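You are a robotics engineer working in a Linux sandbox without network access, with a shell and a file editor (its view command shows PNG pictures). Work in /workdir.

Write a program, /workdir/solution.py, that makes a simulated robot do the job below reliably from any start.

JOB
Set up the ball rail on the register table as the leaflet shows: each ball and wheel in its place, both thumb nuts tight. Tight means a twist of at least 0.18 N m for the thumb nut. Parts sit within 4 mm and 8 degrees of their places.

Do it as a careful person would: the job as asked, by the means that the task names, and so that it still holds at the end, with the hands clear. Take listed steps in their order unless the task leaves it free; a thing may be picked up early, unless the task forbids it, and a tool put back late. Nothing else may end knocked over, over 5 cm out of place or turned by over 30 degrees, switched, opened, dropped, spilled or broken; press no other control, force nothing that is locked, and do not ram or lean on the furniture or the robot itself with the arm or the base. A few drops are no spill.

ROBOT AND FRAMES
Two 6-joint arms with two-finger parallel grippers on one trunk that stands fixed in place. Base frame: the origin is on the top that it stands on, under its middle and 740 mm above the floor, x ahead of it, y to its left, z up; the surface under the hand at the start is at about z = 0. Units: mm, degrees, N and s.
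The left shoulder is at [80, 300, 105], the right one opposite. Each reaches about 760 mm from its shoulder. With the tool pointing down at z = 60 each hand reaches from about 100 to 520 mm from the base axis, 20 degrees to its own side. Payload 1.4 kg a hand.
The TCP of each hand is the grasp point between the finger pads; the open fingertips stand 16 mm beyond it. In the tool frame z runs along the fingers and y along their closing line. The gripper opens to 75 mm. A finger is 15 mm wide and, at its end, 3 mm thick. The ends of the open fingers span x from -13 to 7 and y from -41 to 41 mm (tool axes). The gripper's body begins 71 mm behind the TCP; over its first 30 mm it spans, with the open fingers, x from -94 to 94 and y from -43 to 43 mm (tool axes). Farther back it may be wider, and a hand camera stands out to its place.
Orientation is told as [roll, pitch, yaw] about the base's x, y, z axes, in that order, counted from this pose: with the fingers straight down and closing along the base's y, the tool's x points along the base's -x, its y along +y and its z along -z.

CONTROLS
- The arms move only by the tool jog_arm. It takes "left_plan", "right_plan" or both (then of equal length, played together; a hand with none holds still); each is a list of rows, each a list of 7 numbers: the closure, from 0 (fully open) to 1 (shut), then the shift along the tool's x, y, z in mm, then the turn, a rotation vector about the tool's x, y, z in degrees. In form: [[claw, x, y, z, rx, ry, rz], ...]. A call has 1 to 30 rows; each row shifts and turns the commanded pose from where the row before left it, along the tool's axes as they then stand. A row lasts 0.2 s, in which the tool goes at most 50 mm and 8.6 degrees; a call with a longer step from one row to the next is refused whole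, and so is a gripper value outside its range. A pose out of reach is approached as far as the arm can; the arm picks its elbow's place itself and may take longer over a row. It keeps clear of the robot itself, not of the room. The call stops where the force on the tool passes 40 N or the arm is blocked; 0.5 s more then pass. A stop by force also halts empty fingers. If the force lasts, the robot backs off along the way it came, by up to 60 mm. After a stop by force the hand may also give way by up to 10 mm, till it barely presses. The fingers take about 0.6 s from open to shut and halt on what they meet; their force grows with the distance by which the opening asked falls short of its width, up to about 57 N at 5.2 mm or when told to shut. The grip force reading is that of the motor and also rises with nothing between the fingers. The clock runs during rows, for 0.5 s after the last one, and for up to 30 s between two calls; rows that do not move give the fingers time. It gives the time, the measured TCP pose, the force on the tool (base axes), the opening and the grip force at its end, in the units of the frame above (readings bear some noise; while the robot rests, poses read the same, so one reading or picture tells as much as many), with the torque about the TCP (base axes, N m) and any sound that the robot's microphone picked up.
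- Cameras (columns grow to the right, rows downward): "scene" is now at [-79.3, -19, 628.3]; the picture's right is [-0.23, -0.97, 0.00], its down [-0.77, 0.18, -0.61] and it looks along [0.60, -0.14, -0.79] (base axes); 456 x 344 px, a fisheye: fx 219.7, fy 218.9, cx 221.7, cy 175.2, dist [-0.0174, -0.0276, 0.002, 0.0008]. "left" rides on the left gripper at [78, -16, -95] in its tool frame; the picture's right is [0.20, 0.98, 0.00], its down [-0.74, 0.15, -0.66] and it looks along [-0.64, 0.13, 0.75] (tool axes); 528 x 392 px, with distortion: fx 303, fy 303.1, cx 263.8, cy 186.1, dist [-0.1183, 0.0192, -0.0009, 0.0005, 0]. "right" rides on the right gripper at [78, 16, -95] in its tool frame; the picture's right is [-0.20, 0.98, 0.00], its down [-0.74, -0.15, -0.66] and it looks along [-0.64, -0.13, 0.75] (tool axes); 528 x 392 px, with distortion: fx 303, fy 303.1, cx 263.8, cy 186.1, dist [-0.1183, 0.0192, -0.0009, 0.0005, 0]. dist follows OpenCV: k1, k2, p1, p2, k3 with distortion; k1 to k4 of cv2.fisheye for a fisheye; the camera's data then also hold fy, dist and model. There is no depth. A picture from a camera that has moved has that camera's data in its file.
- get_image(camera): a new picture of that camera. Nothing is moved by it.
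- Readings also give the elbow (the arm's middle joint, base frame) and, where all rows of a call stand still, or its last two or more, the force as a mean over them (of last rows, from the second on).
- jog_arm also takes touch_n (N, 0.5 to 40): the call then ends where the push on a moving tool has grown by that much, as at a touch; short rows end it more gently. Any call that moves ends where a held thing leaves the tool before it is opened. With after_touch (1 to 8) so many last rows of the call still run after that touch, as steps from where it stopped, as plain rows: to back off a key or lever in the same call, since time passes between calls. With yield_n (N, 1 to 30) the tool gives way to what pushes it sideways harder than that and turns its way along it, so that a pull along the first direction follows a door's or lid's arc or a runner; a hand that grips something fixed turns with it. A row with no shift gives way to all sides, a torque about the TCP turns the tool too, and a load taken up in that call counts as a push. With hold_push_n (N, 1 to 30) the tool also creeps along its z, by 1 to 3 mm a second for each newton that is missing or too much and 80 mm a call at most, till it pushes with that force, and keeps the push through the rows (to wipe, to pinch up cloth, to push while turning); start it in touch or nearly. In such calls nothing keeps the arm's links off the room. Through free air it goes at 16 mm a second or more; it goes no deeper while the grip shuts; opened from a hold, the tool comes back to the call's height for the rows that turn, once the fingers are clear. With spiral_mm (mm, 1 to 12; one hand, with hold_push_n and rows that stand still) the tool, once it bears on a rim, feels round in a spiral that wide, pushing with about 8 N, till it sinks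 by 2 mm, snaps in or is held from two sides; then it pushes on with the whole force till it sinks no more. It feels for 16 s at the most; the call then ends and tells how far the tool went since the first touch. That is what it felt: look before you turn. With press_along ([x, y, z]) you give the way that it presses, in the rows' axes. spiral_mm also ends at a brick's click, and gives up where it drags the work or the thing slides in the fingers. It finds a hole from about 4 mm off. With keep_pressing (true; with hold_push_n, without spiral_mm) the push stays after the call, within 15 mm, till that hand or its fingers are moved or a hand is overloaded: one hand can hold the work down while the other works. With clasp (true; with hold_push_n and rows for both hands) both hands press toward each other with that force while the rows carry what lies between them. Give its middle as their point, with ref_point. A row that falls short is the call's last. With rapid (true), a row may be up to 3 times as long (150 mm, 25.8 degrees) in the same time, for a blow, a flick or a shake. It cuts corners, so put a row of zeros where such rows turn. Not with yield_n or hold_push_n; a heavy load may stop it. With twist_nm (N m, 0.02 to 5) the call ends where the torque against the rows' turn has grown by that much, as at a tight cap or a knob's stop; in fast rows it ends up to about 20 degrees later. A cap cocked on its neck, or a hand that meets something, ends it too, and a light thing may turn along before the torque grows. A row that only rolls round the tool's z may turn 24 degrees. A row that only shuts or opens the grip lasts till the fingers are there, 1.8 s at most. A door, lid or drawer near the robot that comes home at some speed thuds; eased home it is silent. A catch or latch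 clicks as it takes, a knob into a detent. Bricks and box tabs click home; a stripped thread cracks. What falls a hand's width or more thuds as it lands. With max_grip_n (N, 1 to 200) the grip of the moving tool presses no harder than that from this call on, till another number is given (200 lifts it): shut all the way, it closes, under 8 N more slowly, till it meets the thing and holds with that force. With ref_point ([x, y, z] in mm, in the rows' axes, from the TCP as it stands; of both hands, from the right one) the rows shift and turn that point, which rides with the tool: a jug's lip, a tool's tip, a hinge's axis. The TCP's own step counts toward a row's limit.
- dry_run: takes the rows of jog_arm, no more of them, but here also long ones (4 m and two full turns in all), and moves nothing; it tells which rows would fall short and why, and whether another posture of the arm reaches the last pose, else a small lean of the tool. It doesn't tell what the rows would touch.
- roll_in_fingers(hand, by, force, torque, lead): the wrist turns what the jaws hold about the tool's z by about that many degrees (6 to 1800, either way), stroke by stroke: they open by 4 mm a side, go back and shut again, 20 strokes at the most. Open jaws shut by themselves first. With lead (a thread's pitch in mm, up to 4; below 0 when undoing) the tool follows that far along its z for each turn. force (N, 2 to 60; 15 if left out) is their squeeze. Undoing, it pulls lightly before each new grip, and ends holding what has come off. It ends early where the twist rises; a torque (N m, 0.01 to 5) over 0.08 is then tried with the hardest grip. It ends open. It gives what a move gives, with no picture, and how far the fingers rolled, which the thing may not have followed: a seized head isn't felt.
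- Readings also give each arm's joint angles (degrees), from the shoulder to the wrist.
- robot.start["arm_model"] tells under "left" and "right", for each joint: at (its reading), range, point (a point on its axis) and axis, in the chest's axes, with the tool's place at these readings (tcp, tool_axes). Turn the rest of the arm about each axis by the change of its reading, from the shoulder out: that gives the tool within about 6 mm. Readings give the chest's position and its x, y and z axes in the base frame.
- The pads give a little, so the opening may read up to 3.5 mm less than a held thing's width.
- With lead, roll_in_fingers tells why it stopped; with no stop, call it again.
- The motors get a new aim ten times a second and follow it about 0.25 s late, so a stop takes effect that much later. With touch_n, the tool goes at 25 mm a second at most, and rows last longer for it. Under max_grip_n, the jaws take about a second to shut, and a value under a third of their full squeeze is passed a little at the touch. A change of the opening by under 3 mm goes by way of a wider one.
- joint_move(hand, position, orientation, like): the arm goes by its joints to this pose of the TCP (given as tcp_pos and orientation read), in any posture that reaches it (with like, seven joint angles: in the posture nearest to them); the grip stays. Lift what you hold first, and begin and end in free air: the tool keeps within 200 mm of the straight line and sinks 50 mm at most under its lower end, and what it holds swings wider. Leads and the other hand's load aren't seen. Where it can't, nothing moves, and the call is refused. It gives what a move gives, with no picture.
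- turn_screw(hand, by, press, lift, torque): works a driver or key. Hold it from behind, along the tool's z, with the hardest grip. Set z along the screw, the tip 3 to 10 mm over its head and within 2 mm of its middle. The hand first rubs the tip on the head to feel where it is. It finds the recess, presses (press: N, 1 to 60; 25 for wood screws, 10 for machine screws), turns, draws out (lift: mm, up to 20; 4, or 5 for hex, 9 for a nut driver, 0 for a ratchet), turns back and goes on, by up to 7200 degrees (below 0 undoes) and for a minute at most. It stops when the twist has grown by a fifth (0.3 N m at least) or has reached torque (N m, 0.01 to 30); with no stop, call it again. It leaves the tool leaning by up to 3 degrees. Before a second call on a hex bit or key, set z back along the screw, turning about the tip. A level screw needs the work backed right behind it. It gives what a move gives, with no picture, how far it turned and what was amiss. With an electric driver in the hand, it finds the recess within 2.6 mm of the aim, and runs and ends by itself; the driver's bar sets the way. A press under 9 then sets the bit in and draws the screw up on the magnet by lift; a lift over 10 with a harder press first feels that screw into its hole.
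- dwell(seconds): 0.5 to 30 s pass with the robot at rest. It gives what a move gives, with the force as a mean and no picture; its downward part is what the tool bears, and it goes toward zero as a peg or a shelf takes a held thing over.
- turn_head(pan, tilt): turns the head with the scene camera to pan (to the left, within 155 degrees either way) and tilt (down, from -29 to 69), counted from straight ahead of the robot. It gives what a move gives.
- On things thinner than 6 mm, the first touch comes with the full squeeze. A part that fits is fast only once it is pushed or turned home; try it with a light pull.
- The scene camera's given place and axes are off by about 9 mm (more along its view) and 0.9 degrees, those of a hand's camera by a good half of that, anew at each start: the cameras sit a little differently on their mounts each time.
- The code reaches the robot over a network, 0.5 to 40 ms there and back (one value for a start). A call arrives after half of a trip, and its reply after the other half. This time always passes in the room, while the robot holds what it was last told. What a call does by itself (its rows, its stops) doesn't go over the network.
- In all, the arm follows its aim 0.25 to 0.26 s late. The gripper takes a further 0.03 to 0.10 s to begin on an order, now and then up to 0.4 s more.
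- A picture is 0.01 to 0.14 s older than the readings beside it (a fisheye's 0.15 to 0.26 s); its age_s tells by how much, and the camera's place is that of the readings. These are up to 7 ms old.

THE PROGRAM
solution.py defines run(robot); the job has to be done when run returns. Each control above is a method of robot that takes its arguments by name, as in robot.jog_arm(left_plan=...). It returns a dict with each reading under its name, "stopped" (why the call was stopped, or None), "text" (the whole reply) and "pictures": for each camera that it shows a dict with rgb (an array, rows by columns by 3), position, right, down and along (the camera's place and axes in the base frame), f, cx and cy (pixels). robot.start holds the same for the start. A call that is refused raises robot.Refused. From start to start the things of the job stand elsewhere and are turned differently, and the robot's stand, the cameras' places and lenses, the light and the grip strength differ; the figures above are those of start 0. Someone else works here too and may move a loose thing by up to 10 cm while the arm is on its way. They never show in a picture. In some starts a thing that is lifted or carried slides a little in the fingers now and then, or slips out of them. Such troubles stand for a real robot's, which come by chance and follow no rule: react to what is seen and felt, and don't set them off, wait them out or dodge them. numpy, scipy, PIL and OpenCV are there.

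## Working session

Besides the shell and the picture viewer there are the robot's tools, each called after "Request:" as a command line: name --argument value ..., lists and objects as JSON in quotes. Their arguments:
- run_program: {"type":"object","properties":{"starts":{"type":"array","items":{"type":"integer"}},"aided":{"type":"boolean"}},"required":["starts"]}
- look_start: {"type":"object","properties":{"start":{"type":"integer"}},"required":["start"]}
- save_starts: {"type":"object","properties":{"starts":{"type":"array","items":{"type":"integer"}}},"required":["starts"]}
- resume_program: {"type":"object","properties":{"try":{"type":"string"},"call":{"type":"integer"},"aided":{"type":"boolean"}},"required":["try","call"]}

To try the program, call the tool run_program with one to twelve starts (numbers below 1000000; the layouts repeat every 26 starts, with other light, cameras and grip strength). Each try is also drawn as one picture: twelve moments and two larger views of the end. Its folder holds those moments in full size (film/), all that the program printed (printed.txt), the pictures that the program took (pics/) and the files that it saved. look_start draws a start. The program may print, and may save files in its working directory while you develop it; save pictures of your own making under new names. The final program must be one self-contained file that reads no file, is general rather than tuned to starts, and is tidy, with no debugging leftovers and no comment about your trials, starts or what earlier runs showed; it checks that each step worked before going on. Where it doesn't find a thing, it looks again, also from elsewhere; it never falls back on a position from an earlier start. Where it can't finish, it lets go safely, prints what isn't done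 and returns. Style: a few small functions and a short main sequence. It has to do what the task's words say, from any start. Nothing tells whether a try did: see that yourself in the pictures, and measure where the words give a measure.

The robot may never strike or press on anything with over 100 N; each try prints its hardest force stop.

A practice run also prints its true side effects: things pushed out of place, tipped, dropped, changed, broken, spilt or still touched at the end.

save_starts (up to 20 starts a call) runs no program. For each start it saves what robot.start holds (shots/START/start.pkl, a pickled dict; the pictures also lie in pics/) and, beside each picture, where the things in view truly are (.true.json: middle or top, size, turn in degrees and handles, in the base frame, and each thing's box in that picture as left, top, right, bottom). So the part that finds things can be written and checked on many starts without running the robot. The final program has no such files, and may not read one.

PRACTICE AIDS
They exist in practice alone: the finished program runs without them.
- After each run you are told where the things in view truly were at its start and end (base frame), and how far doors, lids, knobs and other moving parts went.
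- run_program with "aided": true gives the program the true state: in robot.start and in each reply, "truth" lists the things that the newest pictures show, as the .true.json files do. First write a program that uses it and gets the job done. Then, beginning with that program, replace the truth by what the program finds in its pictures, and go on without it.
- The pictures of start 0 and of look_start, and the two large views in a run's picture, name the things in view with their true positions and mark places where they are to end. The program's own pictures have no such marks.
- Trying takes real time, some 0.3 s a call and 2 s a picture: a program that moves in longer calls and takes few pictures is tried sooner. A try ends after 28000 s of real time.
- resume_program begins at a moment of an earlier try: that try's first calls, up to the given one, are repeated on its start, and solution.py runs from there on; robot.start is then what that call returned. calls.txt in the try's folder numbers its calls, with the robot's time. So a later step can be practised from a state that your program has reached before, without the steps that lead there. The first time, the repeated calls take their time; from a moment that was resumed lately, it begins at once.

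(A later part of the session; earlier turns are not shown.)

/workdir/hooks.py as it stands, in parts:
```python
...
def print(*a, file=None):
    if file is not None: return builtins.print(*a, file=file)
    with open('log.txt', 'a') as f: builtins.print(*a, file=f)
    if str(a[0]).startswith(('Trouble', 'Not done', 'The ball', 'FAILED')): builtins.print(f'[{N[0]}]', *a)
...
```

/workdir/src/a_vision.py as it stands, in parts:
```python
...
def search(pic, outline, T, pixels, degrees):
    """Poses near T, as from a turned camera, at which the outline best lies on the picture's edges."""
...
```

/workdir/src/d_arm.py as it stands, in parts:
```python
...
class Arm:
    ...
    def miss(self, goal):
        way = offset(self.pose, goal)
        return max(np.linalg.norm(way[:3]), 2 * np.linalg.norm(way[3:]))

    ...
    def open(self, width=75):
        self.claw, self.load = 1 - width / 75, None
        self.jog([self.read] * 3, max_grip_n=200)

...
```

```bash
cd /workdir && awk -F'[][]' '$2>=236 && $2<=290' runs/041_start24/moves.txt | cut -c1-200; grep -c "wiggle ('thumb" runs/04[01]*/log.txt runs/038*/log.txt
```

```text
[236] l move<pick goal [428.6 143.5  43.3] [-10. -29. -38.] miss [ 1.  -0.2  0.7 -0.1 -0.3  0. ] F [-1.6  0.9 -0.4] w 41.5
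[237] l move<pick goal [436.4 137.2  26. ] [-10. -29. -38.] miss [-1.3  0.7 -1.1 -0.   0.3  0.1] F [-0.2  0.8  0.6] w 41.5
[238] l settle<move goal [436.4 137.2  26. ] [-10. -29. -38.] miss [-1.5  0.8 -0.9  0.2  0.3  0.1] F [0.  0.5 0.8] w 41.5
[239] l settle<move goal [436.4 137.2  26. ] [-10. -29. -38.] miss [ 1.1 -1.2  2.1 -0.  -0.6  0.1] F [-3.1  1.1 -1. ] w 41.5
[241] l rise<pick goal [434.9 137.4  48.1] [-11. -28. -38.] miss [ 0.1 -0.   3.3 -0.3 -0.5 -0. ] F [ 0.   0.5 -0.8] w 26.5
[242] l travel<carry goal [309.4  43.   84. ] [-12. -28. -45.] miss [-1.7  0.2 -1.2  0.   0.1 -0.3] F [-1.   1.7  0.1] w 26.5
[243] l move<pass_rim goal [309.4  43.   78. ] [-12. -28. -45.] miss [-0.1  0.5 -1.4  0.2  0.1 -0.2] F [ 2.  -0.7  1.1] w 26.5
[245] l settle<pass_rim goal [311.   41.7  77.3] [-12. -26. -45.] miss [ 0.9 -0.6  0.6 -0.3  0.   0. ] F [-2.5  2.8 -1.8] w 26.5
[246] l settle<pass_rim goal [311.   41.7  77.3] [-12. -26. -45.] miss [ 0.8 -0.1  0.4 -0.   0.   0.1] F [ 0.   0.3 -0.7] w 26.5
[247] l pass_rim<<genexpr> goal [311.   41.7  64.3] [-12. -26. -45.] miss [ -2.    2.4 -10.4   0.8   0.7  -0. ] F [-0.6 -1.7  6.4] w 26.5
[250] l rise<thread_in goal [313.7  37.5  87.1] [-13. -28. -45.] miss [ 2.9 -3.8 10.9 -1.6 -1.5  0.2] F [-3.5  3.2 -1. ] w 26.5
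[251] l rise<thread_in goal [313.7  37.5  87.1] [-13. -28. -45.] miss [ 0.5 -0.  -0.3 -0.2  0.1  0.2] F [ 2.9 -2.9  1.2] w 26.5
[252] l move<pass_rim goal [312.2  41.   77.2] [-12. -26. -45.] miss [ 0.5  2.1 -1.3  0.5  0.1  0. ] F [-0.4  0.9  2.7] w 26.5
[253] l settle<move goal [312.2  41.   77.2] [-12. -26. -45.] miss [-0.1 -1.4  0.3 -0.1 -0.2 -0.3] F [-0.5  1.  -0.9] w 26.5
[255] l settle<pass_rim goal [312.1  41.1  77.3] [-12. -26. -45.] miss [-0.9  0.1  0.5 -0.3  0.   0.2] F [ 2.  -0.7 -0.8] w 26.5
[256] l settle<pass_rim goal [312.1  41.1  77.3] [-12. -26. -45.] miss [-0.5  0.1  0.7 -0.1 -0.2  0.1] F [-0.2 -1.4  0.3] w 26.5
[257] l pass_rim<<genexpr> goal [312.1  41.1  64.3] [-12. -26. -45.] miss [ -1.6   1.7 -10.4   1.    0.8  -0.1] F [ 0.2 -0.8  6.1] w 26.5
[260] l rise<thread_in goal [314.6  38.1  87.1] [-13. -28. -44.] miss [ 2.5 -2.3  7.  -0.9 -0.8  0. ] F [-2.3  1.1  0.4] w 26.5
[261] l rise<thread_in goal [314.6  38.1  87.1] [-13. -28. -44.] miss [-0.3 -0.1  3.4 -0.6 -0.3 -0.1] F [ 1.1 -0.7 -0.2] w 26.5
[262] l move<pass_rim goal [310.8  43.   77.3] [-12. -26. -45.] miss [-1.   0.7 -1.8  0.4  0.2  0.1] F [0.2 0.2 1. ] w 26.5
[263] l settle<move goal [310.8  43.   77.3] [-12. -26. -45.] miss [ 0.3 -1.2 -0.1 -0.2  0.1  0.1] F [ 0.8 -1.2  1. ] w 26.5
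[265] l settle<pass_rim goal [310.7  43.   77.3] [-12. -26. -45.] miss [ 0.5 -1.   0.1 -0.2  0.   0.2] F [-1.1  0.2 -0.3] w 26.5
[266] l settle<pass_rim goal [310.7  43.   77.3] [-12. -26. -45.] miss [-0.2  0.1  0.5  0.1 -0.  -0.3] F [ 1.6 -0.1  0.3] w 26.5
[267] l pass_rim<<genexpr> goal [310.7  43.   64.3] [-12. -26. -45.] miss [ -2.4   3.  -10.3   0.9   0.7   0. ] F [ 1.7 -0.1  5.4] w 26.5
[270] l rise<thread_in goal [313.7  39.   87.1] [-12. -28. -45.] miss [ 3.6 -3.4  9.9 -1.3 -1.2  0.4] F [-0.7  1.3 -1.1] w 26.5
[271] l rise<thread_in goal [313.7  39.   87.1] [-12. -28. -45.] miss [ 0.4 -0.2  3.2 -0.8 -0.5  0.1] F [ 0.2 -0.2 -1.1] w 26.5
[272] l move<pass_rim goal [310.5  40.4  77.2] [-12. -26. -45.] miss [-0.9  0.3 -3.9  0.4  0.2 -0.3] F [-2.9  3.4 -1.6] w 26.5
[273] l settle<move goal [310.5  40.4  77.2] [-12. -26. -45.] miss [-0.2  0.4 -0.7  0.5  0.2 -0.3] F [-0.5  0.  -1.2] w 26.5
[275] l settle<pass_rim goal [310.5  40.3  77.2] [-12. -26. -45.] miss [-0.1 -0.2  0.9  0.1  0.1  0.1] F [-0.3  0.5  0. ] w 26.5
[276] l pass_rim<<genexpr> goal [310.5  40.3  64.2] [-12. -26. -45.] miss [ -2.1   1.8 -10.6   0.6   0.6   0. ] F [-1.2  1.   5.1] w 26.5
[279] l rise<thread_in goal [313.4  37.2  87.1] [-12. -27. -45.] miss [ 2.  -3.9  8.9 -1.1 -1.  -0.2] F [-2.7  2.8 -0.3] w 26.5
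[280] l rise<thread_in goal [313.4  37.2  87.1] [-12. -27. -45.] miss [ 0.9 -0.8  6.3 -0.9 -0.7 -0. ] F [-0.4  1.  -0.9] w 26.5
[281] l rise<thread_in goal [313.4  37.2  87.1] [-12. -27. -45.] miss [-0.1  1.6 -2.2  0.3  0.2  0.4] F [ 0.8 -0.5 -0.8] w 26.5
[282] l move<pass_rim goal [312.6  42.1  77.2] [-12. -26. -45.] miss [ 0.2  0.4 -2.3  0.4  0.2  0. ] F [-2.4  2.5 -1.8] w 26.5
[283] l settle<move goal [312.6  42.1  77.2] [-12. -26. -45.] miss [-0.2 -0.  -0.5  0.  -0.   0.1] F [-0.1  0.2  0.3] w 26.5
[285] l pass_rim<<genexpr> goal [312.6  42.2  64.2] [-12. -26. -45.] miss [ -2.4   2.1 -10.5   0.8   0.6   0. ] F [-0.4  0.3  9.6] w 26.5
[288] l rise<thread_in goal [315.7  38.   87. ] [-12. -28. -45.] miss [ 3.2 -4.4 10.2 -1.1 -1.  -0.1] F [-1.1  2.5 -1.9] w 26.5
[289] l rise<thread_in goal [315.7  38.   87. ] [-12. -28. -45.] miss [-0.2  1.1  2.3 -0.5 -0.4  0.5] F [-0.7 -0.5 -2.3] w 26.5
[290] l move<pass_rim goal [309.8  42.2  77.1] [-12. -26. -45.] miss [-0.9  0.  -0.1 -0.1  0.4 -0.1] F [ 0.2 -0.9 -0.9] w 26.5
runs/040_start62/log.txt:0
runs/041_start20/log.txt:0
runs/041_start21/log.txt:0
runs/041_start22/log.txt:0
runs/041_start23/log.txt:0
runs/041_start24/log.txt:11
runs/041_start25/log.txt:5
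runs/041_start70/log.txt:0
runs/041_start71/log.txt:0
runs/041_start78/log.txt:0
runs/041_start79/log.txt:3
runs/041_start80/log.txt:0
runs/041_start81/log.txt:0
runs/038_start57/log.txt:0
runs/038_start58/log.txt:0
runs/038_start59/log.txt:0
runs/038_start60/log.txt:0
runs/038_start61/log.txt:0
runs/038_start62/log.txt:0
runs/038_start64/log.txt:6
runs/038_start65/log.txt:0
runs/038_start66/log.txt:0
runs/038_start67/log.txt:1
runs/038_start68/log.txt:1
runs/038_start69/log.txt:2
```

```bash
cd /workdir && grep -n "lack\|wiggle\|lower\|choose" runs/041_start24/log.txt | awk -F'[][]' '$2>=329 && $2<=480' | cut -c1-150 | head -50
```

```text
253:   [329] fit held_black n=154 share 0.72 step [-0.1  -0.04  0.03 -0.01  0.07  0.  ]
255:   [329] lack (7.8, array([ 3.8, -3. ,  7.8, -1.4, -0.8, -0. ]))
256:   [329] lack (7.8, array([ 2.7, -0.4,  7.8, -1.4, -0.8, -0. ]))
257:   [335] fit held_black n=154 share 0.67 step [ 0.01  0.06 -0.03  0.02  0.06 -0.  ]
259:   [340] lack (8.1, array([ 2.9, -2.7,  8.1, -1.1, -1. , -0.1]))
260:   [341] wiggle ('thumb nut', array([316.01,  31.41,  52.  ]))
261:   [342] fit held_black n=154 share 0.68 step [ 0.06 -0.01 -0.03 -0.01 -0.02  0.  ]
263:   [342] lack (8.0, array([ 4. , -5. ,  8. , -1.8, -1.3,  0.3]))
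264:   [342] lack (8.0, array([ 3. , -7.7,  8. , -1.8, -1.3,  0.3]))
265:   [347] fit held_black n=154 share 0.68 step [-0.06 -0.02  0.06  0.01 -0.09  0.  ]
267:   [349] lack (2.3, array([-0.2,  1. ,  2.3,  0. , -0.2,  0.1]))
268:   [350] fit held_black n=154 share 0.54 step [ 0.55  0.06 -0.11  0.06 -1.28 -0.  ]
270:   [350] lack (2.2, array([ 0.3,  0.7,  2.2, -0.9, -1.1,  0.1]))
271:   [350] lack (2.2, array([-2.6,  1.4,  2.2, -0.9, -1.1,  0.1]))
272:   [351] lack (1.9, array([-2.9,  1. ,  1.9, -0.9, -1.1, -0. ]))
273:   [354] lower 
275:   [356] fit in_place_black n=154 share 0.74 step [ 0.19  0.24  0.42  0.01 -0.04  0.  ]
282:   [418] fit in_place_black n=154 share 0.75 step [0.18 0.17 0.22 0.31 0.22 0.  ]
286:   [421] fit examine_black n=154 share 0.73 step [-5.3   5.43  0.02 -0.02 -0.03 -0.  ]
287:   [422] choose_grip ('right', 'thumb nut', array([400.57,  24.7 ,   0.02]), 'lean 0 roll 60')
289:   [425] fit pick_black n=154 share 0.69 step [-0.05 -0.57  0.17  0.03  0.11  0.  ]
290:   [432] fit held_black n=154 share 0.63 step [-1.36 -0.08  1.14  0.04  0.09  0.  ]
292:   [434] lack (0.0, array([ 0.7, -0.6,  0. ,  0.2, -0.2, -0.3]))
293:   [435] fit held_black n=154 share 0.62 step [-0.59  0.08  0.5   0.1   0.63 -0.  ]
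295:   [435] lack (0.7, array([-0.1, -0.7,  0.7,  0. ,  0.3, -0.2]))
296:   [435] lack (0.7, array([-0.1, -0.7,  0.7,  0. ,  0.3, -0.2]))
297:   [436] lack (0.4, array([-0.2, -0.4,  0.4,  0. ,  0.4, -0.1]))
298:   [438] lower 
300:   [440] fit in_place_black n=154 share 0.76 step [-0.44  0.03  0.68  0.46  0.02  0.  ]
```

Request:
run_program --starts '[20,81,70,71,25,46,47,48,49,50,51,72]'

```text
start 20: the program ran to its end; ended at 842 s after 539 calls; force stops 0; side effects: none; picture: runs/043_start20/film.png
truly, at the start (base frame, mm): ball rail middle [335.0, -383.0, 13.0], turned 12.0 degrees; keeper bar middle [285.0, 240.0, 15.0], turned 0.0 degrees; steel ball middle [147.0, 125.0, 16.0], turned -90.0 degrees; glass ball middle [147.0, 167.0, 16.0], turned -90.0 degrees; plastic ball middle [147.0, -144.0, 16.0], turned -90.0 degrees; plastic ball middle [147.0, 83.0, 16.0], turned -90.0 degrees; rubber wheel middle [353.0, -241.0, 22.0], turned -90.0 degrees; brush wheel middle [353.0, -161.0, 22.0], turned -90.0 degrees; thumb nut middle [363.0, 172.0, 13.0], turned 178.0 degrees; thumb nut middle [361.0, 76.0, 13.0], turned -163.0 degrees; orange ink can middle [595.0, 285.0, 46.0], turned -80.0 degrees; colour strip middle [220.0, 375.0, 14.0], turned 0.0 degrees; post nut middle [345.0, 485.0, 12.0], turned -180.0 degrees; green ink can middle [585.0, 420.0, 46.0], turned -87.0 degrees; colour strip middle [220.0, 450.0, 14.0], turned 0.0 degrees; leaflet middle [525.0, -70.0, 133.0], turned -94.0 degrees
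truly, at the end (base frame, mm): ball rail middle [255.0, -40.0, 28.0], turned 90.0 degrees; keeper bar middle [254.0, -39.0, 35.0], turned -90.0 degrees; steel ball middle [256.0, 17.0, 23.0], turned -25.0 degrees; steel ball middle [255.0, 45.0, 23.0], turned -112.0 degrees; glass ball middle [254.0, -13.0, 23.0], turned -141.0 degrees; rubber wheel middle [254.0, 125.0, 34.0], turned -90.0 degrees; brush wheel middle [255.0, -205.0, 34.0], turned -90.0 degrees; thumb nut middle [255.0, 75.0, 51.0], turned 108.0 degrees; thumb nut middle [255.0, -155.0, 51.0], turned 144.0 degrees; colour strip middle [220.0, 375.0, 14.0], turned 0.0 degrees; colour strip middle [220.0, 450.0, 14.0], turned 0.0 degrees; post nut middle [345.0, 485.0, 12.0], turned -180.0 degrees; post nut middle [345.0, 550.0, 12.0], turned -180.0 degrees; front cover middle [220.0, 600.0, 14.0], turned 0.0 degrees; green ink can middle [585.0, 420.0, 46.0], turned -87.0 degrees; orange ink can middle [595.0, 285.0, 46.0], turned -80.0 degrees
[539] The ball rail is set up.

start 81: the program ran to its end; ended at 795 s after 488 calls; force stops 0; side effects: none; picture: runs/043_start81/film.png
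truly, at the start (base frame, mm): ball rail middle [233.0, -379.0, 13.0], turned 0.0 degrees; keeper bar middle [263.0, 287.0, 3.0], turned 6.0 degrees; glass ball middle [147.0, -270.0, 16.0], turned -90.0 degrees; rubber wheel middle [353.0, -241.0, 22.0], turned -90.0 degrees; brush wheel middle [353.0, -161.0, 22.0], turned -90.0 degrees; thumb nut middle [351.0, 176.0, 13.0], turned 178.0 degrees; thumb nut middle [358.0, 119.0, 13.0], turned -148.0 degrees; orange ink can middle [595.0, 285.0, 46.0], turned -80.0 degrees; colour strip middle [220.0, 375.0, 14.0], turned 0.0 degrees; post nut middle [345.0, 485.0, 12.0], turned -180.0 degrees; green ink can middle [585.0, 420.0, 46.0], turned -87.0 degrees; colour strip middle [220.0, 450.0, 14.0], turned 0.0 degrees; leaflet middle [520.0, -62.0, 133.0], turned -84.0 degrees; colour strip middle [220.0, 525.0, 14.0], turned 0.0 degrees; front cover middle [220.0, 600.0, 14.0], turned 0.0 degrees
truly, at the end (base frame, mm): ball rail middle [255.0, -39.0, 28.0], turned 90.0 degrees; keeper bar middle [256.0, -39.0, 35.0], turned -90.0 degrees; steel ball middle [255.0, 16.0, 23.0], turned -36.0 degrees; steel ball middle [256.0, 45.0, 23.0], turned -115.0 degrees; glass ball middle [255.0, -12.0, 23.0], turned -124.0 degrees; glass ball middle [256.0, -38.0, 23.0], turned 15.0 degrees; plastic ball middle [256.0, -94.0, 23.0], turned -60.0 degrees; plastic ball middle [255.0, -67.0, 23.0], turned -112.0 degrees; rubber wheel middle [255.0, 125.0, 34.0], turned -90.0 degrees; brush wheel middle [256.0, -205.0, 34.0], turned -90.0 degrees; thumb nut middle [255.0, 75.0, 51.0], turned 164.0 degrees; thumb nut middle [255.0, -155.0, 51.0], turned 135.0 degrees; colour strip middle [220.0, 375.0, 14.0], turned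 0.0 degrees; colour strip middle [220.0, 450.0, 14.0], turned 0.0 degrees; green ink can middle [585.0, 420.0, 46.0], turned -87.0 degrees; orange ink can middle [595.0, 285.0, 46.0], turned -80.0 degrees
[488] The ball rail is set up.

start 70: the program ran to its end; ended at 789 s after 482 calls; force stops 0; side effects: none; picture: runs/043_start70/film.png
truly, at the start (base frame, mm): ball rail middle [356.0, -324.0, 13.0], turned 1.0 degrees; keeper bar middle [285.0, 240.0, 15.0], turned 0.0 degrees; steel ball middle [147.0, -186.0, 16.0], turned -90.0 degrees; steel ball middle [147.0, 125.0, 16.0], turned -90.0 degrees; glass ball middle [147.0, 167.0, 16.0], turned -90.0 degrees; glass ball middle [147.0, -270.0, 16.0], turned -90.0 degrees; plastic ball middle [147.0, -144.0, 16.0], turned -90.0 degrees; plastic ball middle [147.0, 83.0, 16.0], turned -90.0 degrees; plastic ball middle [147.0, -228.0, 16.0], turned -90.0 degrees; rubber wheel middle [353.0, -241.0, 22.0], turned -90.0 degrees; brush wheel middle [353.0, -161.0, 22.0], turned -90.0 degrees; thumb nut middle [374.0, 158.0, 13.0], turned -158.0 degrees; thumb nut middle [368.0, 95.0, 13.0], turned 143.0 degrees; orange ink can middle [595.0, 285.0, 46.0], turned -80.0 degrees; post nut middle [345.0, 485.0, 12.0], turned -180.0 degrees; colour strip middle [220.0, 375.0, 14.0], turned 0.0 degrees
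truly, at the end (base frame, mm): ball rail middle [254.0, -40.0, 28.0], turned 90.0 degrees; keeper bar middle [255.0, -39.0, 35.0], turned -90.0 degrees; steel ball middle [255.0, 15.0, 23.0], turned -27.0 degrees; steel ball middle [254.0, 45.0, 23.0], turned -113.0 degrees; glass ball middle [254.0, -12.0, 23.0], turned -135.0 degrees; glass ball middle [255.0, -39.0, 23.0], turned 6.0 degrees; plastic ball middle [255.0, -97.0, 23.0], turned -60.0 degrees; plastic ball middle [254.0, -67.0, 23.0], turned -105.0 degrees; rubber wheel middle [255.0, 125.0, 34.0], turned -90.0 degrees; brush wheel middle [255.0, -206.0, 34.0], turned -90.0 degrees; thumb nut middle [255.0, 75.0, 51.0], turned 124.0 degrees; thumb nut middle [255.0, -155.0, 51.0], turned 43.0 degrees; colour strip middle [220.0, 375.0, 14.0], turned 0.0 degrees; colour strip middle [220.0, 450.0, 14.0], turned 0.0 degrees; post nut middle [345.0, 485.0, 12.0], turned -180.0 degrees; post nut middle [345.0, 550.0, 12.0], turned -180.0 degrees
[482] The ball rail is set up.

start 71: the program ran to its end; ended at 828 s after 544 calls; force stops 0; side effects: none; picture: runs/043_start71/film.png
truly, at the start (base frame, mm): ball rail middle [355.0, -355.0, 13.0], turned -16.0 degrees; keeper bar middle [292.0, 291.0, 3.0], turned -6.0 degrees; steel ball middle [147.0, -186.0, 16.0], turned -90.0 degrees; steel ball middle [147.0, 125.0, 16.0], turned -90.0 degrees; glass ball middle [147.0, 167.0, 16.0], turned -90.0 degrees; glass ball middle [147.0, -270.0, 16.0], turned -90.0 degrees; plastic ball middle [147.0, -144.0, 16.0], turned -90.0 degrees; plastic ball middle [147.0, 83.0, 16.0], turned -90.0 degrees; plastic ball middle [147.0, -228.0, 16.0], turned -90.0 degrees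; rubber wheel middle [353.0, -241.0, 22.0], turned -90.0 degrees; brush wheel middle [353.0, -161.0, 22.0], turned -90.0 degrees; thumb nut middle [371.0, 195.0, 13.0], turned -163.0 degrees; thumb nut middle [360.0, 9.0, 13.0], turned -173.0 degrees; orange ink can middle [595.0, 285.0, 46.0], turned -80.0 degrees; colour strip middle [220.0, 375.0, 14.0], turned 0.0 degrees; post nut middle [345.0, 485.0, 12.0], turned -180.0 degrees
truly, at the end (base frame, mm): ball rail middle [254.0, -40.0, 28.0], turned 90.0 degrees; keeper bar middle [255.0, -39.0, 35.0], turned -90.0 degrees; steel ball middle [254.0, 17.0, 23.0], turned -34.0 degrees; steel ball middle [255.0, 45.0, 23.0], turned -116.0 degrees; rubber wheel middle [255.0, 125.0, 34.0], turned -90.0 degrees; brush wheel middle [255.0, -205.0, 34.0], turned -91.0 degrees; thumb nut middle [255.0, 75.0, 51.0], turned 77.0 degrees; thumb nut middle [255.0, -155.0, 51.0], turned 116.0 degrees; colour strip middle [220.0, 375.0, 14.0], turned 0.0 degrees; colour strip middle [220.0, 450.0, 14.0], turned 0.0 degrees; post nut middle [345.0, 550.0, 12.0], turned -180.0 degrees; green ink can middle [585.0, 420.0, 46.0], turned -87.0 degrees; orange ink can middle [595.0, 285.0, 46.0], turned -80.0 degrees; leaflet middle [530.0, -39.0, 133.0], turned -85.0 degrees
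[544] The ball rail is set up.

start 25: the program ran to its end; ended at 785 s after 476 calls; force stops 0; side effects: none; picture: runs/043_start25/film.png
truly, at the start (base frame, mm): ball rail middle [336.0, -376.0, 13.0], turned -2.0 degrees; keeper bar middle [335.0, 190.0, 15.0], turned 0.0 degrees; steel ball middle [197.0, 75.0, 16.0], turned -90.0 degrees; glass ball middle [197.0, 117.0, 16.0], turned -90.0 degrees; plastic ball middle [197.0, 33.0, 16.0], turned -90.0 degrees; rubber wheel middle [403.0, -291.0, 22.0], turned -90.0 degrees; brush wheel middle [403.0, -211.0, 22.0], turned -90.0 degrees; thumb nut middle [393.0, 113.0, 13.0], turned -152.0 degrees; thumb nut middle [424.0, 51.0, 13.0], turned 167.0 degrees; colour strip middle [270.0, 325.0, 14.0], turned 0.0 degrees; post nut middle [395.0, 435.0, 12.0], turned -180.0 degrees; colour strip middle [270.0, 400.0, 14.0], turned 0.0 degrees; post nut middle [395.0, 500.0, 12.0], turned -180.0 degrees; colour strip middle [270.0, 475.0, 14.0], turned 0.0 degrees; green ink can middle [635.0, 370.0, 46.0], turned -87.0 degrees; orange ink can middle [645.0, 235.0, 46.0], turned -80.0 degrees
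truly, at the end (base frame, mm): ball rail middle [305.0, -89.0, 28.0], turned 90.0 degrees; keeper bar middle [305.0, -89.0, 35.0], turned -90.0 degrees; steel ball middle [305.0, -33.0, 23.0], turned -52.0 degrees; steel ball middle [304.0, -6.0, 23.0], turned -107.0 degrees; glass ball middle [305.0, -62.0, 23.0], turned -122.0 degrees; glass ball middle [305.0, -90.0, 23.0], turned 30.0 degrees; plastic ball middle [305.0, -118.0, 23.0], turned -115.0 degrees; plastic ball middle [304.0, -173.0, 23.0], turned 61.0 degrees; rubber wheel middle [304.0, 77.0, 34.0], turned 90.0 degrees; brush wheel middle [306.0, -255.0, 34.0], turned -90.0 degrees; thumb nut middle [305.0, 25.0, 51.0], turned -178.0 degrees; thumb nut middle [305.0, -205.0, 51.0], turned 107.0 degrees; colour strip middle [270.0, 400.0, 14.0], turned 0.0 degrees; colour strip middle [270.0, 325.0, 14.0], turned 0.0 degrees; colour strip middle [270.0, 475.0, 14.0], turned 0.0 degrees; green ink can middle [635.0, 370.0, 46.0], turned -87.0 degrees
[476] The ball rail is set up.

start 46: the program ran to its end; ended at 818 s after 507 calls; force stops 0; side effects: none; picture: runs/043_start46/film.png
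truly, at the start (base frame, mm): ball rail middle [335.0, -383.0, 13.0], turned 12.0 degrees; keeper bar middle [285.0, 240.0, 15.0], turned 0.0 degrees; steel ball middle [147.0, 125.0, 16.0], turned -90.0 degrees; glass ball middle [147.0, 167.0, 16.0], turned -90.0 degrees; plastic ball middle [147.0, -144.0, 16.0], turned -90.0 degrees; plastic ball middle [147.0, 83.0, 16.0], turned -90.0 degrees; rubber wheel middle [353.0, -241.0, 22.0], turned -90.0 degrees; brush wheel middle [353.0, -161.0, 22.0], turned -90.0 degrees; thumb nut middle [363.0, 172.0, 13.0], turned 178.0 degrees; thumb nut middle [361.0, 76.0, 13.0], turned -163.0 degrees; orange ink can middle [595.0, 285.0, 46.0], turned -80.0 degrees; colour strip middle [220.0, 375.0, 14.0], turned 0.0 degrees; post nut middle [345.0, 485.0, 12.0], turned -180.0 degrees; green ink can middle [585.0, 420.0, 46.0], turned -87.0 degrees; leaflet middle [525.0, -70.0, 133.0], turned -94.0 degrees; colour strip middle [220.0, 525.0, 14.0], turned 0.0 degrees
truly, at the end (base frame, mm): ball rail middle [254.0, -39.0, 28.0], turned 90.0 degrees; keeper bar middle [255.0, -39.0, 35.0], turned -90.0 degrees; steel ball middle [255.0, 17.0, 23.0], turned -11.0 degrees; steel ball middle [254.0, 45.0, 23.0], turned -108.0 degrees; glass ball middle [254.0, -11.0, 23.0], turned -139.0 degrees; glass ball middle [255.0, -40.0, 23.0], turned 4.0 degrees; plastic ball middle [255.0, -67.0, 23.0], turned -108.0 degrees; rubber wheel middle [254.0, 126.0, 34.0], turned -90.0 degrees; brush wheel middle [255.0, -205.0, 34.0], turned -89.0 degrees; thumb nut middle [255.0, 75.0, 51.0], turned 116.0 degrees; thumb nut middle [255.0, -155.0, 51.0], turned 101.0 degrees; colour strip middle [220.0, 375.0, 14.0], turned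 0.0 degrees; colour strip middle [220.0, 450.0, 14.0], turned 0.0 degrees; post nut middle [345.0, 485.0, 12.0], turned -180.0 degrees; post nut middle [345.0, 550.0, 12.0], turned -180.0 degrees; front cover middle [220.0, 600.0, 14.0], turned 0.0 degrees
[324] Trouble: the thumb nut has been moved
[507] The ball rail is set up.

start 47: the program ran to its end; ended at 771 s after 479 calls; force stops 0; side effects: none; picture: runs/043_start47/film.png
truly, at the start (base frame, mm): ball rail middle [331.0, -441.0, 13.0], turned 20.0 degrees; keeper bar middle [335.0, 190.0, 15.0], turned 0.0 degrees; glass ball middle [197.0, 117.0, 16.0], turned -90.0 degrees; rubber wheel middle [403.0, -291.0, 22.0], turned -90.0 degrees; brush wheel middle [403.0, -211.0, 22.0], turned -90.0 degrees; thumb nut middle [415.0, 124.0, 13.0], turned 160.0 degrees; thumb nut middle [396.0, 3.0, 13.0], turned 169.0 degrees; colour strip middle [270.0, 325.0, 14.0], turned 0.0 degrees; post nut middle [395.0, 435.0, 12.0], turned -180.0 degrees; colour strip middle [270.0, 400.0, 14.0], turned 0.0 degrees; post nut middle [395.0, 500.0, 12.0], turned -180.0 degrees; colour strip middle [270.0, 475.0, 14.0], turned 0.0 degrees; green ink can middle [635.0, 370.0, 46.0], turned -87.0 degrees; leaflet middle [599.0, -124.0, 133.0], turned -90.0 degrees; orange ink can middle [645.0, 235.0, 46.0], turned -80.0 degrees; front cover middle [270.0, 550.0, 14.0], turned 0.0 degrees
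truly, at the end (base frame, mm): ball rail middle [304.0, -89.0, 28.0], turned 90.0 degrees; keeper bar middle [305.0, -89.0, 35.0], turned -90.0 degrees; plastic ball middle [305.0, -174.0, 23.0], turned 6.0 degrees; rubber wheel middle [304.0, 75.0, 34.0], turned -90.0 degrees; brush wheel middle [304.0, -253.0, 34.0], turned -90.0 degrees; thumb nut middle [305.0, 25.0, 51.0], turned 97.0 degrees; thumb nut middle [305.0, -205.0, 51.0], turned 175.0 degrees; colour strip middle [270.0, 400.0, 14.0], turned 0.0 degrees; colour strip middle [270.0, 325.0, 14.0], turned 0.0 degrees; colour strip middle [270.0, 475.0, 14.0], turned 0.0 degrees; post nut middle [395.0, 435.0, 12.0], turned -180.0 degrees; post nut middle [395.0, 500.0, 12.0], turned -180.0 degrees; front cover middle [270.0, 550.0, 14.0], turned 0.0 degrees; green ink can middle [635.0, 370.0, 46.0], turned -87.0 degrees; leaflet middle [599.0, -124.0, 133.0], turned -90.0 degrees; orange ink can middle [645.0, 235.0, 46.0], turned -80.0 degrees
[479] The ball rail is set up.

start 48: the program ran to its end; ended at 876 s after 552 calls; force stops 0; side effects: none; picture: runs/043_start48/film.png
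truly, at the start (base frame, mm): ball rail middle [441.0, -333.0, 13.0], turned -4.0 degrees; keeper bar middle [285.0, 240.0, 15.0], turned 0.0 degrees; rubber wheel middle [353.0, -241.0, 22.0], turned -90.0 degrees; brush wheel middle [353.0, -161.0, 22.0], turned -90.0 degrees; thumb nut middle [343.0, 190.0, 13.0], turned -170.0 degrees; thumb nut middle [365.0, 112.0, 13.0], turned 160.0 degrees; orange ink can middle [595.0, 285.0, 46.0], turned -80.0 degrees; colour strip middle [220.0, 375.0, 14.0], turned 0.0 degrees; post nut middle [345.0, 485.0, 12.0], turned -180.0 degrees; green ink can middle [585.0, 420.0, 46.0], turned -87.0 degrees; colour strip middle [220.0, 450.0, 14.0], turned 0.0 degrees; leaflet middle [529.0, -48.0, 133.0], turned -98.0 degrees; colour strip middle [220.0, 525.0, 14.0], turned 0.0 degrees; front cover middle [220.0, 600.0, 14.0], turned 0.0 degrees
truly, at the end (base frame, mm): ball rail middle [254.0, -40.0, 28.0], turned 90.0 degrees; keeper bar middle [255.0, -40.0, 35.0], turned -90.0 degrees; rubber wheel middle [253.0, 125.0, 34.0], turned -90.0 degrees; brush wheel middle [254.0, -205.0, 34.0], turned -90.0 degrees; thumb nut middle [255.0, 75.0, 51.0], turned 119.0 degrees; thumb nut middle [255.0, -155.0, 51.0], turned -35.0 degrees; colour strip middle [220.0, 375.0, 14.0], turned 0.0 degrees; colour strip middle [220.0, 450.0, 14.0], turned 0.0 degrees; post nut middle [345.0, 485.0, 12.0], turned -180.0 degrees; colour strip middle [220.0, 525.0, 14.0], turned 0.0 degrees; post nut middle [345.0, 550.0, 12.0], turned -180.0 degrees; front cover middle [220.0, 600.0, 14.0], turned 0.0 degrees; green ink can middle [585.0, 420.0, 46.0], turned -87.0 degrees; orange ink can middle [595.0, 285.0, 46.0], turned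 -80.0 degrees; leaflet middle [529.0, -48.0, 133.0], turned -98.0 degrees
[365] Trouble: the thumb nut has been moved
[552] The ball rail is set up.

start 49: the program ran to its end; ended at 800 s after 504 calls; force stops 0; side effects: none; picture: runs/043_start49/film.png
truly, at the start (base frame, mm): ball rail middle [263.0, -438.0, 13.0], turned 19.0 degrees; keeper bar middle [315.0, 192.0, 15.0], turned 3.0 degrees; steel ball middle [197.0, 75.0, 16.0], turned -90.0 degrees; glass ball middle [197.0, 117.0, 16.0], turned -90.0 degrees; plastic ball middle [197.0, 33.0, 16.0], turned -90.0 degrees; rubber wheel middle [403.0, -291.0, 22.0], turned -90.0 degrees; brush wheel middle [403.0, -211.0, 22.0], turned -90.0 degrees; thumb nut middle [438.0, 112.0, 13.0], turned 147.0 degrees; thumb nut middle [438.0, -88.0, 13.0], turned 143.0 degrees; colour strip middle [270.0, 325.0, 14.0], turned 0.0 degrees; post nut middle [395.0, 435.0, 12.0], turned -180.0 degrees; colour strip middle [270.0, 400.0, 14.0], turned 0.0 degrees; post nut middle [395.0, 500.0, 12.0], turned -180.0 degrees; colour strip middle [270.0, 475.0, 14.0], turned 0.0 degrees; green ink can middle [635.0, 370.0, 46.0], turned -87.0 degrees; orange ink can middle [645.0, 235.0, 46.0], turned -80.0 degrees
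truly, at the end (base frame, mm): ball rail middle [305.0, -91.0, 28.0], turned 90.0 degrees; keeper bar middle [304.0, -90.0, 35.0], turned -90.0 degrees; rubber wheel middle [303.0, 75.0, 34.0], turned -90.0 degrees; brush wheel middle [306.0, -257.0, 34.0], turned -90.0 degrees; thumb nut middle [305.0, 25.0, 51.0], turned 126.0 degrees; thumb nut middle [305.0, -205.0, 51.0], turned 53.0 degrees; colour strip middle [270.0, 325.0, 14.0], turned 0.0 degrees; colour strip middle [270.0, 400.0, 14.0], turned 0.0 degrees; colour strip middle [270.0, 475.0, 14.0], turned 0.0 degrees; post nut middle [395.0, 435.0, 12.0], turned -180.0 degrees; post nut middle [395.0, 500.0, 12.0], turned -180.0 degrees; front cover middle [270.0, 550.0, 14.0], turned 0.0 degrees; green ink can middle [635.0, 370.0, 46.0], turned -87.0 degrees; orange ink can middle [645.0, 235.0, 46.0], turned -80.0 degrees; leaflet middle [606.0, -120.0, 133.0], turned -89.0 degrees
[504] The ball rail is set up.

start 50: the program ran to its end; ended at 834 s after 534 calls; force stops 0; side effects: none; picture: runs/043_start50/film.png
truly, at the start (base frame, mm): ball rail middle [257.0, -428.0, 13.0], turned 6.0 degrees; keeper bar middle [335.0, 190.0, 15.0], turned 0.0 degrees; rubber wheel middle [403.0, -291.0, 22.0], turned -90.0 degrees; brush wheel middle [403.0, -211.0, 22.0], turned -90.0 degrees; thumb nut middle [432.0, 119.0, 13.0], turned 177.0 degrees; thumb nut middle [393.0, 12.0, 13.0], turned 160.0 degrees; colour strip middle [270.0, 325.0, 14.0], turned 0.0 degrees; post nut middle [395.0, 435.0, 12.0], turned -180.0 degrees; colour strip middle [270.0, 400.0, 14.0], turned 0.0 degrees; leaflet middle [545.0, -123.0, 133.0], turned -91.0 degrees; post nut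 middle [395.0, 500.0, 12.0], turned -180.0 degrees; colour strip middle [270.0, 475.0, 14.0], turned 0.0 degrees; green ink can middle [635.0, 370.0, 46.0], turned -87.0 degrees; orange ink can middle [645.0, 235.0, 46.0], turned -80.0 degrees; front cover middle [270.0, 550.0, 14.0], turned 0.0 degrees; back cover middle [380.0, 700.0, 31.0], turned -90.0 degrees
truly, at the end (base frame, mm): ball rail middle [304.0, -90.0, 28.0], turned 90.0 degrees; keeper bar middle [304.0, -89.0, 35.0], turned -90.0 degrees; rubber wheel middle [304.0, 76.0, 34.0], turned -90.0 degrees; brush wheel middle [305.0, -256.0, 34.0], turned -90.0 degrees; thumb nut middle [305.0, 25.0, 51.0], turned 131.0 degrees; thumb nut middle [305.0, -205.0, 51.0], turned 53.0 degrees; colour strip middle [270.0, 325.0, 14.0], turned 0.0 degrees; colour strip middle [270.0, 400.0, 14.0], turned 0.0 degrees; colour strip middle [270.0, 475.0, 14.0], turned 0.0 degrees; post nut middle [395.0, 435.0, 12.0], turned -180.0 degrees; post nut middle [395.0, 500.0, 12.0], turned -180.0 degrees; front cover middle [270.0, 550.0, 14.0], turned 0.0 degrees; green ink can middle [635.0, 370.0, 46.0], turned -87.0 degrees; leaflet middle [545.0, -123.0, 133.0], turned -91.0 degrees; back cover middle [380.0, 700.0, 31.0], turned -90.0 degrees; orange ink can middle [645.0, 235.0, 46.0], turned -80.0 degrees
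[534] The ball rail is set up.

start 51: the program ran to its end; ended at 826 s after 504 calls; force stops 0; side effects: none; picture: runs/043_start51/film.png
truly, at the start (base frame, mm): ball rail middle [336.0, -376.0, 13.0], turned -2.0 degrees; keeper bar middle [335.0, 190.0, 15.0], turned 0.0 degrees; rubber wheel middle [403.0, -291.0, 22.0], turned -90.0 degrees; brush wheel middle [403.0, -211.0, 22.0], turned -90.0 degrees; thumb nut middle [393.0, 113.0, 13.0], turned -152.0 degrees; thumb nut middle [424.0, 51.0, 13.0], turned 167.0 degrees; colour strip middle [270.0, 325.0, 14.0], turned 0.0 degrees; post nut middle [395.0, 435.0, 12.0], turned -180.0 degrees; colour strip middle [270.0, 400.0, 14.0], turned 0.0 degrees; post nut middle [395.0, 500.0, 12.0], turned -180.0 degrees; colour strip middle [270.0, 475.0, 14.0], turned 0.0 degrees; green ink can middle [635.0, 370.0, 46.0], turned -87.0 degrees; orange ink can middle [645.0, 235.0, 46.0], turned -80.0 degrees; leaflet middle [561.0, -71.0, 133.0], turned -91.0 degrees; front cover middle [270.0, 550.0, 14.0], turned 0.0 degrees; back cover middle [380.0, 700.0, 31.0], turned -90.0 degrees
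truly, at the end (base frame, mm): ball rail middle [305.0, -90.0, 28.0], turned 90.0 degrees; keeper bar middle [304.0, -89.0, 35.0], turned -90.0 degrees; steel ball middle [305.0, -34.0, 23.0], turned 9.0 degrees; steel ball middle [304.0, -6.0, 23.0], turned -119.0 degrees; glass ball middle [305.0, -63.0, 23.0], turned -125.0 degrees; glass ball middle [304.0, -89.0, 23.0], turned 31.0 degrees; plastic ball middle [304.0, -147.0, 23.0], turned -40.0 degrees; plastic ball middle [305.0, -118.0, 23.0], turned -115.0 degrees; rubber wheel middle [304.0, 75.0, 34.0], turned -90.0 degrees; brush wheel middle [305.0, -256.0, 34.0], turned -90.0 degrees; thumb nut middle [305.0, 25.0, 51.0], turned 177.0 degrees; thumb nut middle [305.0, -205.0, 51.0], turned 27.0 degrees; colour strip middle [270.0, 400.0, 14.0], turned 0.0 degrees; colour strip middle [270.0, 325.0, 14.0], turned 0.0 degrees; colour strip middle [270.0, 475.0, 14.0], turned 0.0 degrees; green ink can middle [635.0, 370.0, 46.0], turned -87.0 degrees
[504] The ball rail is set up.

start 72: the program ran to its end; ended at 748 s after 475 calls; force stops 0; side effects: none; picture: runs/043_start72/film.png
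truly, at the start (base frame, mm): ball rail middle [335.0, -383.0, 13.0], turned 12.0 degrees; keeper bar middle [285.0, 240.0, 15.0], turned 0.0 degrees; rubber wheel middle [353.0, -241.0, 22.0], turned -90.0 degrees; brush wheel middle [353.0, -161.0, 22.0], turned -90.0 degrees; thumb nut middle [363.0, 172.0, 13.0], turned 178.0 degrees; thumb nut middle [361.0, 76.0, 13.0], turned -163.0 degrees; orange ink can middle [595.0, 285.0, 46.0], turned -80.0 degrees; colour strip middle [220.0, 375.0, 14.0], turned 0.0 degrees; post nut middle [345.0, 485.0, 12.0], turned -180.0 degrees; green ink can middle [585.0, 420.0, 46.0], turned -87.0 degrees; leaflet middle [525.0, -70.0, 133.0], turned -94.0 degrees; colour strip middle [220.0, 525.0, 14.0], turned 0.0 degrees; front cover middle [220.0, 600.0, 14.0], turned 0.0 degrees
truly, at the end (base frame, mm): ball rail middle [256.0, -39.0, 28.0], turned 90.0 degrees; keeper bar middle [255.0, -40.0, 35.0], turned -90.0 degrees; steel ball middle [255.0, 17.0, 23.0], turned -26.0 degrees; steel ball middle [256.0, 45.0, 23.0], turned -116.0 degrees; glass ball middle [256.0, -12.0, 23.0], turned -139.0 degrees; glass ball middle [256.0, -39.0, 23.0], turned 9.0 degrees; plastic ball middle [256.0, -96.0, 23.0], turned -54.0 degrees; plastic ball middle [256.0, -68.0, 23.0], turned -112.0 degrees; rubber wheel middle [255.0, 126.0, 34.0], turned -90.0 degrees; brush wheel middle [255.0, -205.0, 34.0], turned -90.0 degrees; thumb nut middle [255.0, 75.0, 51.0], turned 108.0 degrees; thumb nut middle [255.0, -155.0, 51.0], turned 118.0 degrees; colour strip middle [220.0, 375.0, 14.0], turned 0.0 degrees; colour strip middle [220.0, 450.0, 14.0], turned 0.0 degrees; post nut middle [345.0, 485.0, 12.0], turned -180.0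 degrees; green ink can middle [585.0, 420.0, 46.0], turned -87.0 degrees
[475] The ball rail is set up.
```

```bash
cd /workdir && cp -r src src_bak7 && cat anom.py && python3 anom.py 'runs/043*' | cut -c1-190 | head -80
```

```text
import sys,re,glob,os
for r in sorted(glob.glob(sys.argv[1])):
    out=[]; f=r+'/log.txt' if os.path.exists(r+'/log.txt') else r+'/printed.txt'
    for l in open(f):
        l=l.strip()
        m=re.match(r'\[(\d+)\] (fit|ball) (held|look|pick)_(\w+) .*share (\S+) step \[(.*)\]',l)
        if m:
            v=[float(x) for x in m[6].split()]
            if max(map(abs,v[:3]))>(5.5 if m[3]=='pick' else 3.2) or (len(v)>3 and max(map(abs,v[3:]))>3.5) or float(m[5])<.38: out.append(l)
        elif 'Trouble' in l or ('!' in l and 'torque grew' not in l) or 'Not done' in l: out.append(l[:200])
        elif 'wiggle' in l: out.append(l.split(',')[0])
        elif 'cinch' in l: out.append(l)
    print('==',r[5:],' | '.join(x for x in out if 'wiggle' in x))
    for x in out:
        if 'wiggle' not in x: print('    ',x)
== 043_start20 [399] wiggle ('thumb nut' | [407] wiggle ('thumb nut'
     [373] cinch (True, np.float64(0.06), array([0.29, 0.22, 0.53]))
     [480] cinch (True, np.float64(0.08), array([ 0.12, -0.08,  0.48]))
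== 043_start25 
     [216] fit held_yellow n=660 share 0.94 step [-0.19  0.12 -4.02  0.57 -0.3  -0.63]
     [306] cinch (True, np.float64(0.06), array([0.13, 0.13, 0.55]))
     [405] cinch (True, np.float64(0.07), array([-0.11,  0.28,  0.5 ]))
== 043_start46 [226] wiggle ('keeper bar' | [352] wiggle ('thumb nut' | [362] wiggle ('thumb nut' | [370] wiggle ('thumb nut'
     [314] cinch (True, np.float64(0.08), array([-0.19, -0.28,  0.49]))
     [324] fit pick_black n=154 share 0.03 step [ 6.46 -2.59  0.01  0.01  0.01  0.  ]
     Trouble: the thumb nut has been moved
     [447] cinch (True, 0.05, array([ 0.13, -0.06,  0.49]))
== 043_start47 
     [308] cinch (True, np.float64(0.06), array([-0.14,  0.02,  0.52]))
     [398] cinch (True, np.float64(0.06), array([-0.13,  0.67,  0.53]))
     [464] fit held_orange n=74 share 0.65 step [ 0.12 -0.45 -3.77  0.04 -0.    0.04]
== 043_start48 [532] wiggle ('brush wheel'
     [355] cinch (True, 0.05, array([0.38, 0.2 , 0.47]))
     [365] fit pick_black n=154 share 0.03 step [ 5.63 -4.18  0.01  0.01  0.01  0.  ]
     Trouble: the thumb nut has been moved
     [475] cinch (True, np.float64(0.07), array([-0.08, -0.07,  0.6 ]))
== 043_start49 [260] wiggle ('thumb nut'
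     [41] fit held_blue n=1224 share 0.69 step [ 0.22 -0.01 -3.29  0.5  -0.58 -0.05]
     [339] cinch (True, np.float64(0.06), array([0.24, 0.23, 0.51]))
     [425] cinch (True, np.float64(0.06), array([-0.29,  0.41,  0.5 ]))
== 043_start50 [281] wiggle ('thumb nut' | [292] wiggle ('thumb nut' | [305] wiggle ('thumb nut' | [402] wiggle ('thumb nut'
     [378] cinch (True, 0.05, array([0.13, 0.09, 0.49]))
     [463] cinch (True, 0.05, array([-0.17,  0.58,  0.44]))
== 043_start51 [247] wiggle ('keeper bar'
     [334] cinch (True, 0.05, array([-0.25, -0.16,  0.47]))
     [440] cinch (True, np.float64(0.06), array([0.04, 0.03, 0.52]))
== 043_start70 
     [316] cinch (True, 0.05, array([0.68, 0.45, 0.6 ]))
     [420] cinch (True, 0.05, array([-0.16,  0.18,  0.55]))
== 043_start71 [313] wiggle ('thumb nut' | [405] wiggle ('thumb nut'
     [381] cinch (True, np.float64(0.06), array([-0.32, -0.12,  0.47]))
     [481] cinch (True, np.float64(0.06), array([0.04, 0.23, 0.45]))
== 043_start72 [240] wiggle ('thumb nut'
     [313] cinch (True, np.float64(0.07), array([-0.19, -0.05,  0.5 ]))
     [413] cinch (True, 0.05, array([-0.42,  0.36,  0.49]))
     [430] fit held_black n=74 share 0.90 step [ 0.29 -0.48 -6.83  0.09 -0.   -0.  ]
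== 043_start81 [349] wiggle ('thumb nut'
     [36] fit held_blue n=1224 share 0.69 step [-7.13  0.08 -4.99  0.2  -1.24  0.15]
     [309] cinch (True, 0.05, array([-0.26, -0.22,  0.49]))
     [425] cinch (True, np.float64(0.06), array([-0.26,  0.19,  0.62]))
```

View /workdir/runs/043_start48/film.png

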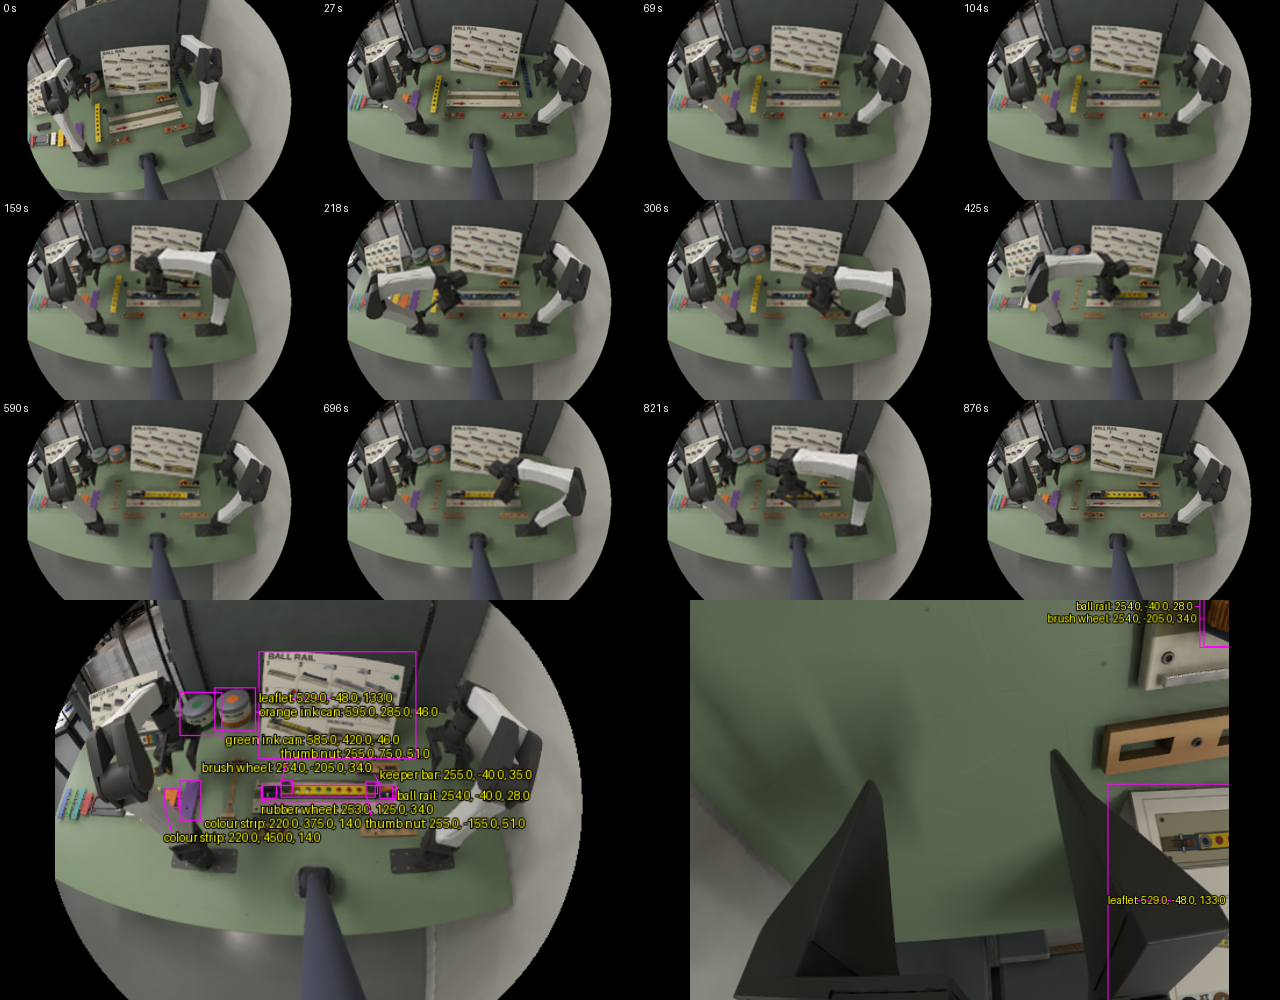

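```bash
cd /workdir && wc -l src/*.py | tail -1 && cat > forces.py <<'EOF'
import sys,re,glob
import numpy as np
for r in sorted(glob.glob(sys.argv[1])):
    out=[]
    for l in open(r+'/moves.txt'):
        m=re.match(r'\[(\d+)\] (\w) (\S+) goal \[(.*?)\] \[(.*?)\] miss \[(.*?)\] F \[(.*?)\] w (\S+)',l)
        F=np.array(m[7].split(),float); miss=np.array(m[6].split(),float)
        if np.linalg.norm(F)>float(sys.argv[2]) and not re.search('pass_rim<|lower<|set_down<',m[3]): out.append(f'[{m[1]}] {m[2]} {m[3]} at {np.array(m[4].split(),float).round()} rot {m[5]} miss {miss[:3]} F {F} w {m[8]}')
    print('==',r[5:]); [print('   ',o) for o in out[:8]]
EOF
python3 forces.py 'runs/043*' 9
```

```text
 1432 total
== 043_start20
    [215] l move<put_ball at [235. -62.  56.] rot  -0.  -0. -90. miss [-0.6 -0.   0.1] F [-4.6  8.4 -1.6] w 20.5
== 043_start25
    [213] l carry<put_bar at [309. -95.  95.] rot -15. -16. -87. miss [-0.8 -1.2 -1.5] F [-5.2  7.6 -3.1] w 29.3
    [427] r settle<pass_rim at [303.  61.  90.] rot  8. -8. 92. miss [ 0.3 -0.2  1.3] F [-4.7 -7.4 -3.7] w 13.1
== 043_start46
    [159] l move<let_go at [251. -56.  80.] rot  -0.  -0. -90. miss [ 0.2 -1.4  0.8] F [-4.3  8.2 -2.7] w 31.5
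    [465] r settle<move at [249. 133.  90.] rot  12. -12.  89. miss [ 0.5 -1.1  3.6] F [4.9 7.5 1.9] w 13.2
== 043_start47
    [172] l travel<put_ball at [ 302. -127.   62.] rot -12. -12. -91. miss [ 0.1  0.4 -5.2] F [-4.2  7.5 -3. ] w 20.5
    [422] r travel<carry at [309.  59. 127.] rot   9. -12.  88. miss [-1.7 -1.7 -3.2] F [-4.2 -7.2 -4.1] w 13.1
== 043_start48
== 043_start49
    [7] l travel<calibrate at [305. -84.  85.] rot  -2.  -9. -90. miss [ 2.2 -1.1 -0.8] F [-4.4  8.1 -3. ] w 75.0
    [159] l move<put_ball at [ 305. -110.   52.] rot -12. -12. -89. miss [-1.2  1.2 -0.5] F [-4.1  8.1 -2.5] w 20.6
    [164] l settle<move at [ 305. -101.   78.] rot -12. -13. -89. miss [-0.4  0.4 -4.6] F [ 4.8 -8.5  1.5] w 31.6
    [231] l carry<put_bar at [305. -81.  96.] rot -16. -16. -89. miss [ 0.4  1.2 -2.2] F [-4.4  7.4 -3.5] w 29.2
== 043_start50
== 043_start51
    [173] l travel<put_ball at [ 295. -117.   60.] rot -12. -12. -89. miss [-1.1 -0.5 -5. ] F [-5.3  8.1 -1.8] w 20.6
    [176] l move<put_ball at [ 295. -117.   43.] rot -12. -12. -89. miss [-0.3  0.1 -2.2] F [-5.3  7.8 -0.7] w 20.6
== 043_start70
== 043_start71
    [121] r settle<move at [ 134. -245.   30.] rot -13.  15.  -7. miss [-1.  -1.4 -3. ] F [3.3 2.4 8.1] w 36.0
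== 043_start72
    [209] l carry<put_bar at [255. -36.  96.] rot  -0.   0. -90. miss [ 0.8 -2.   1.1] F [-4.7  9.  -3.6] w 29.4
== 043_start81
```

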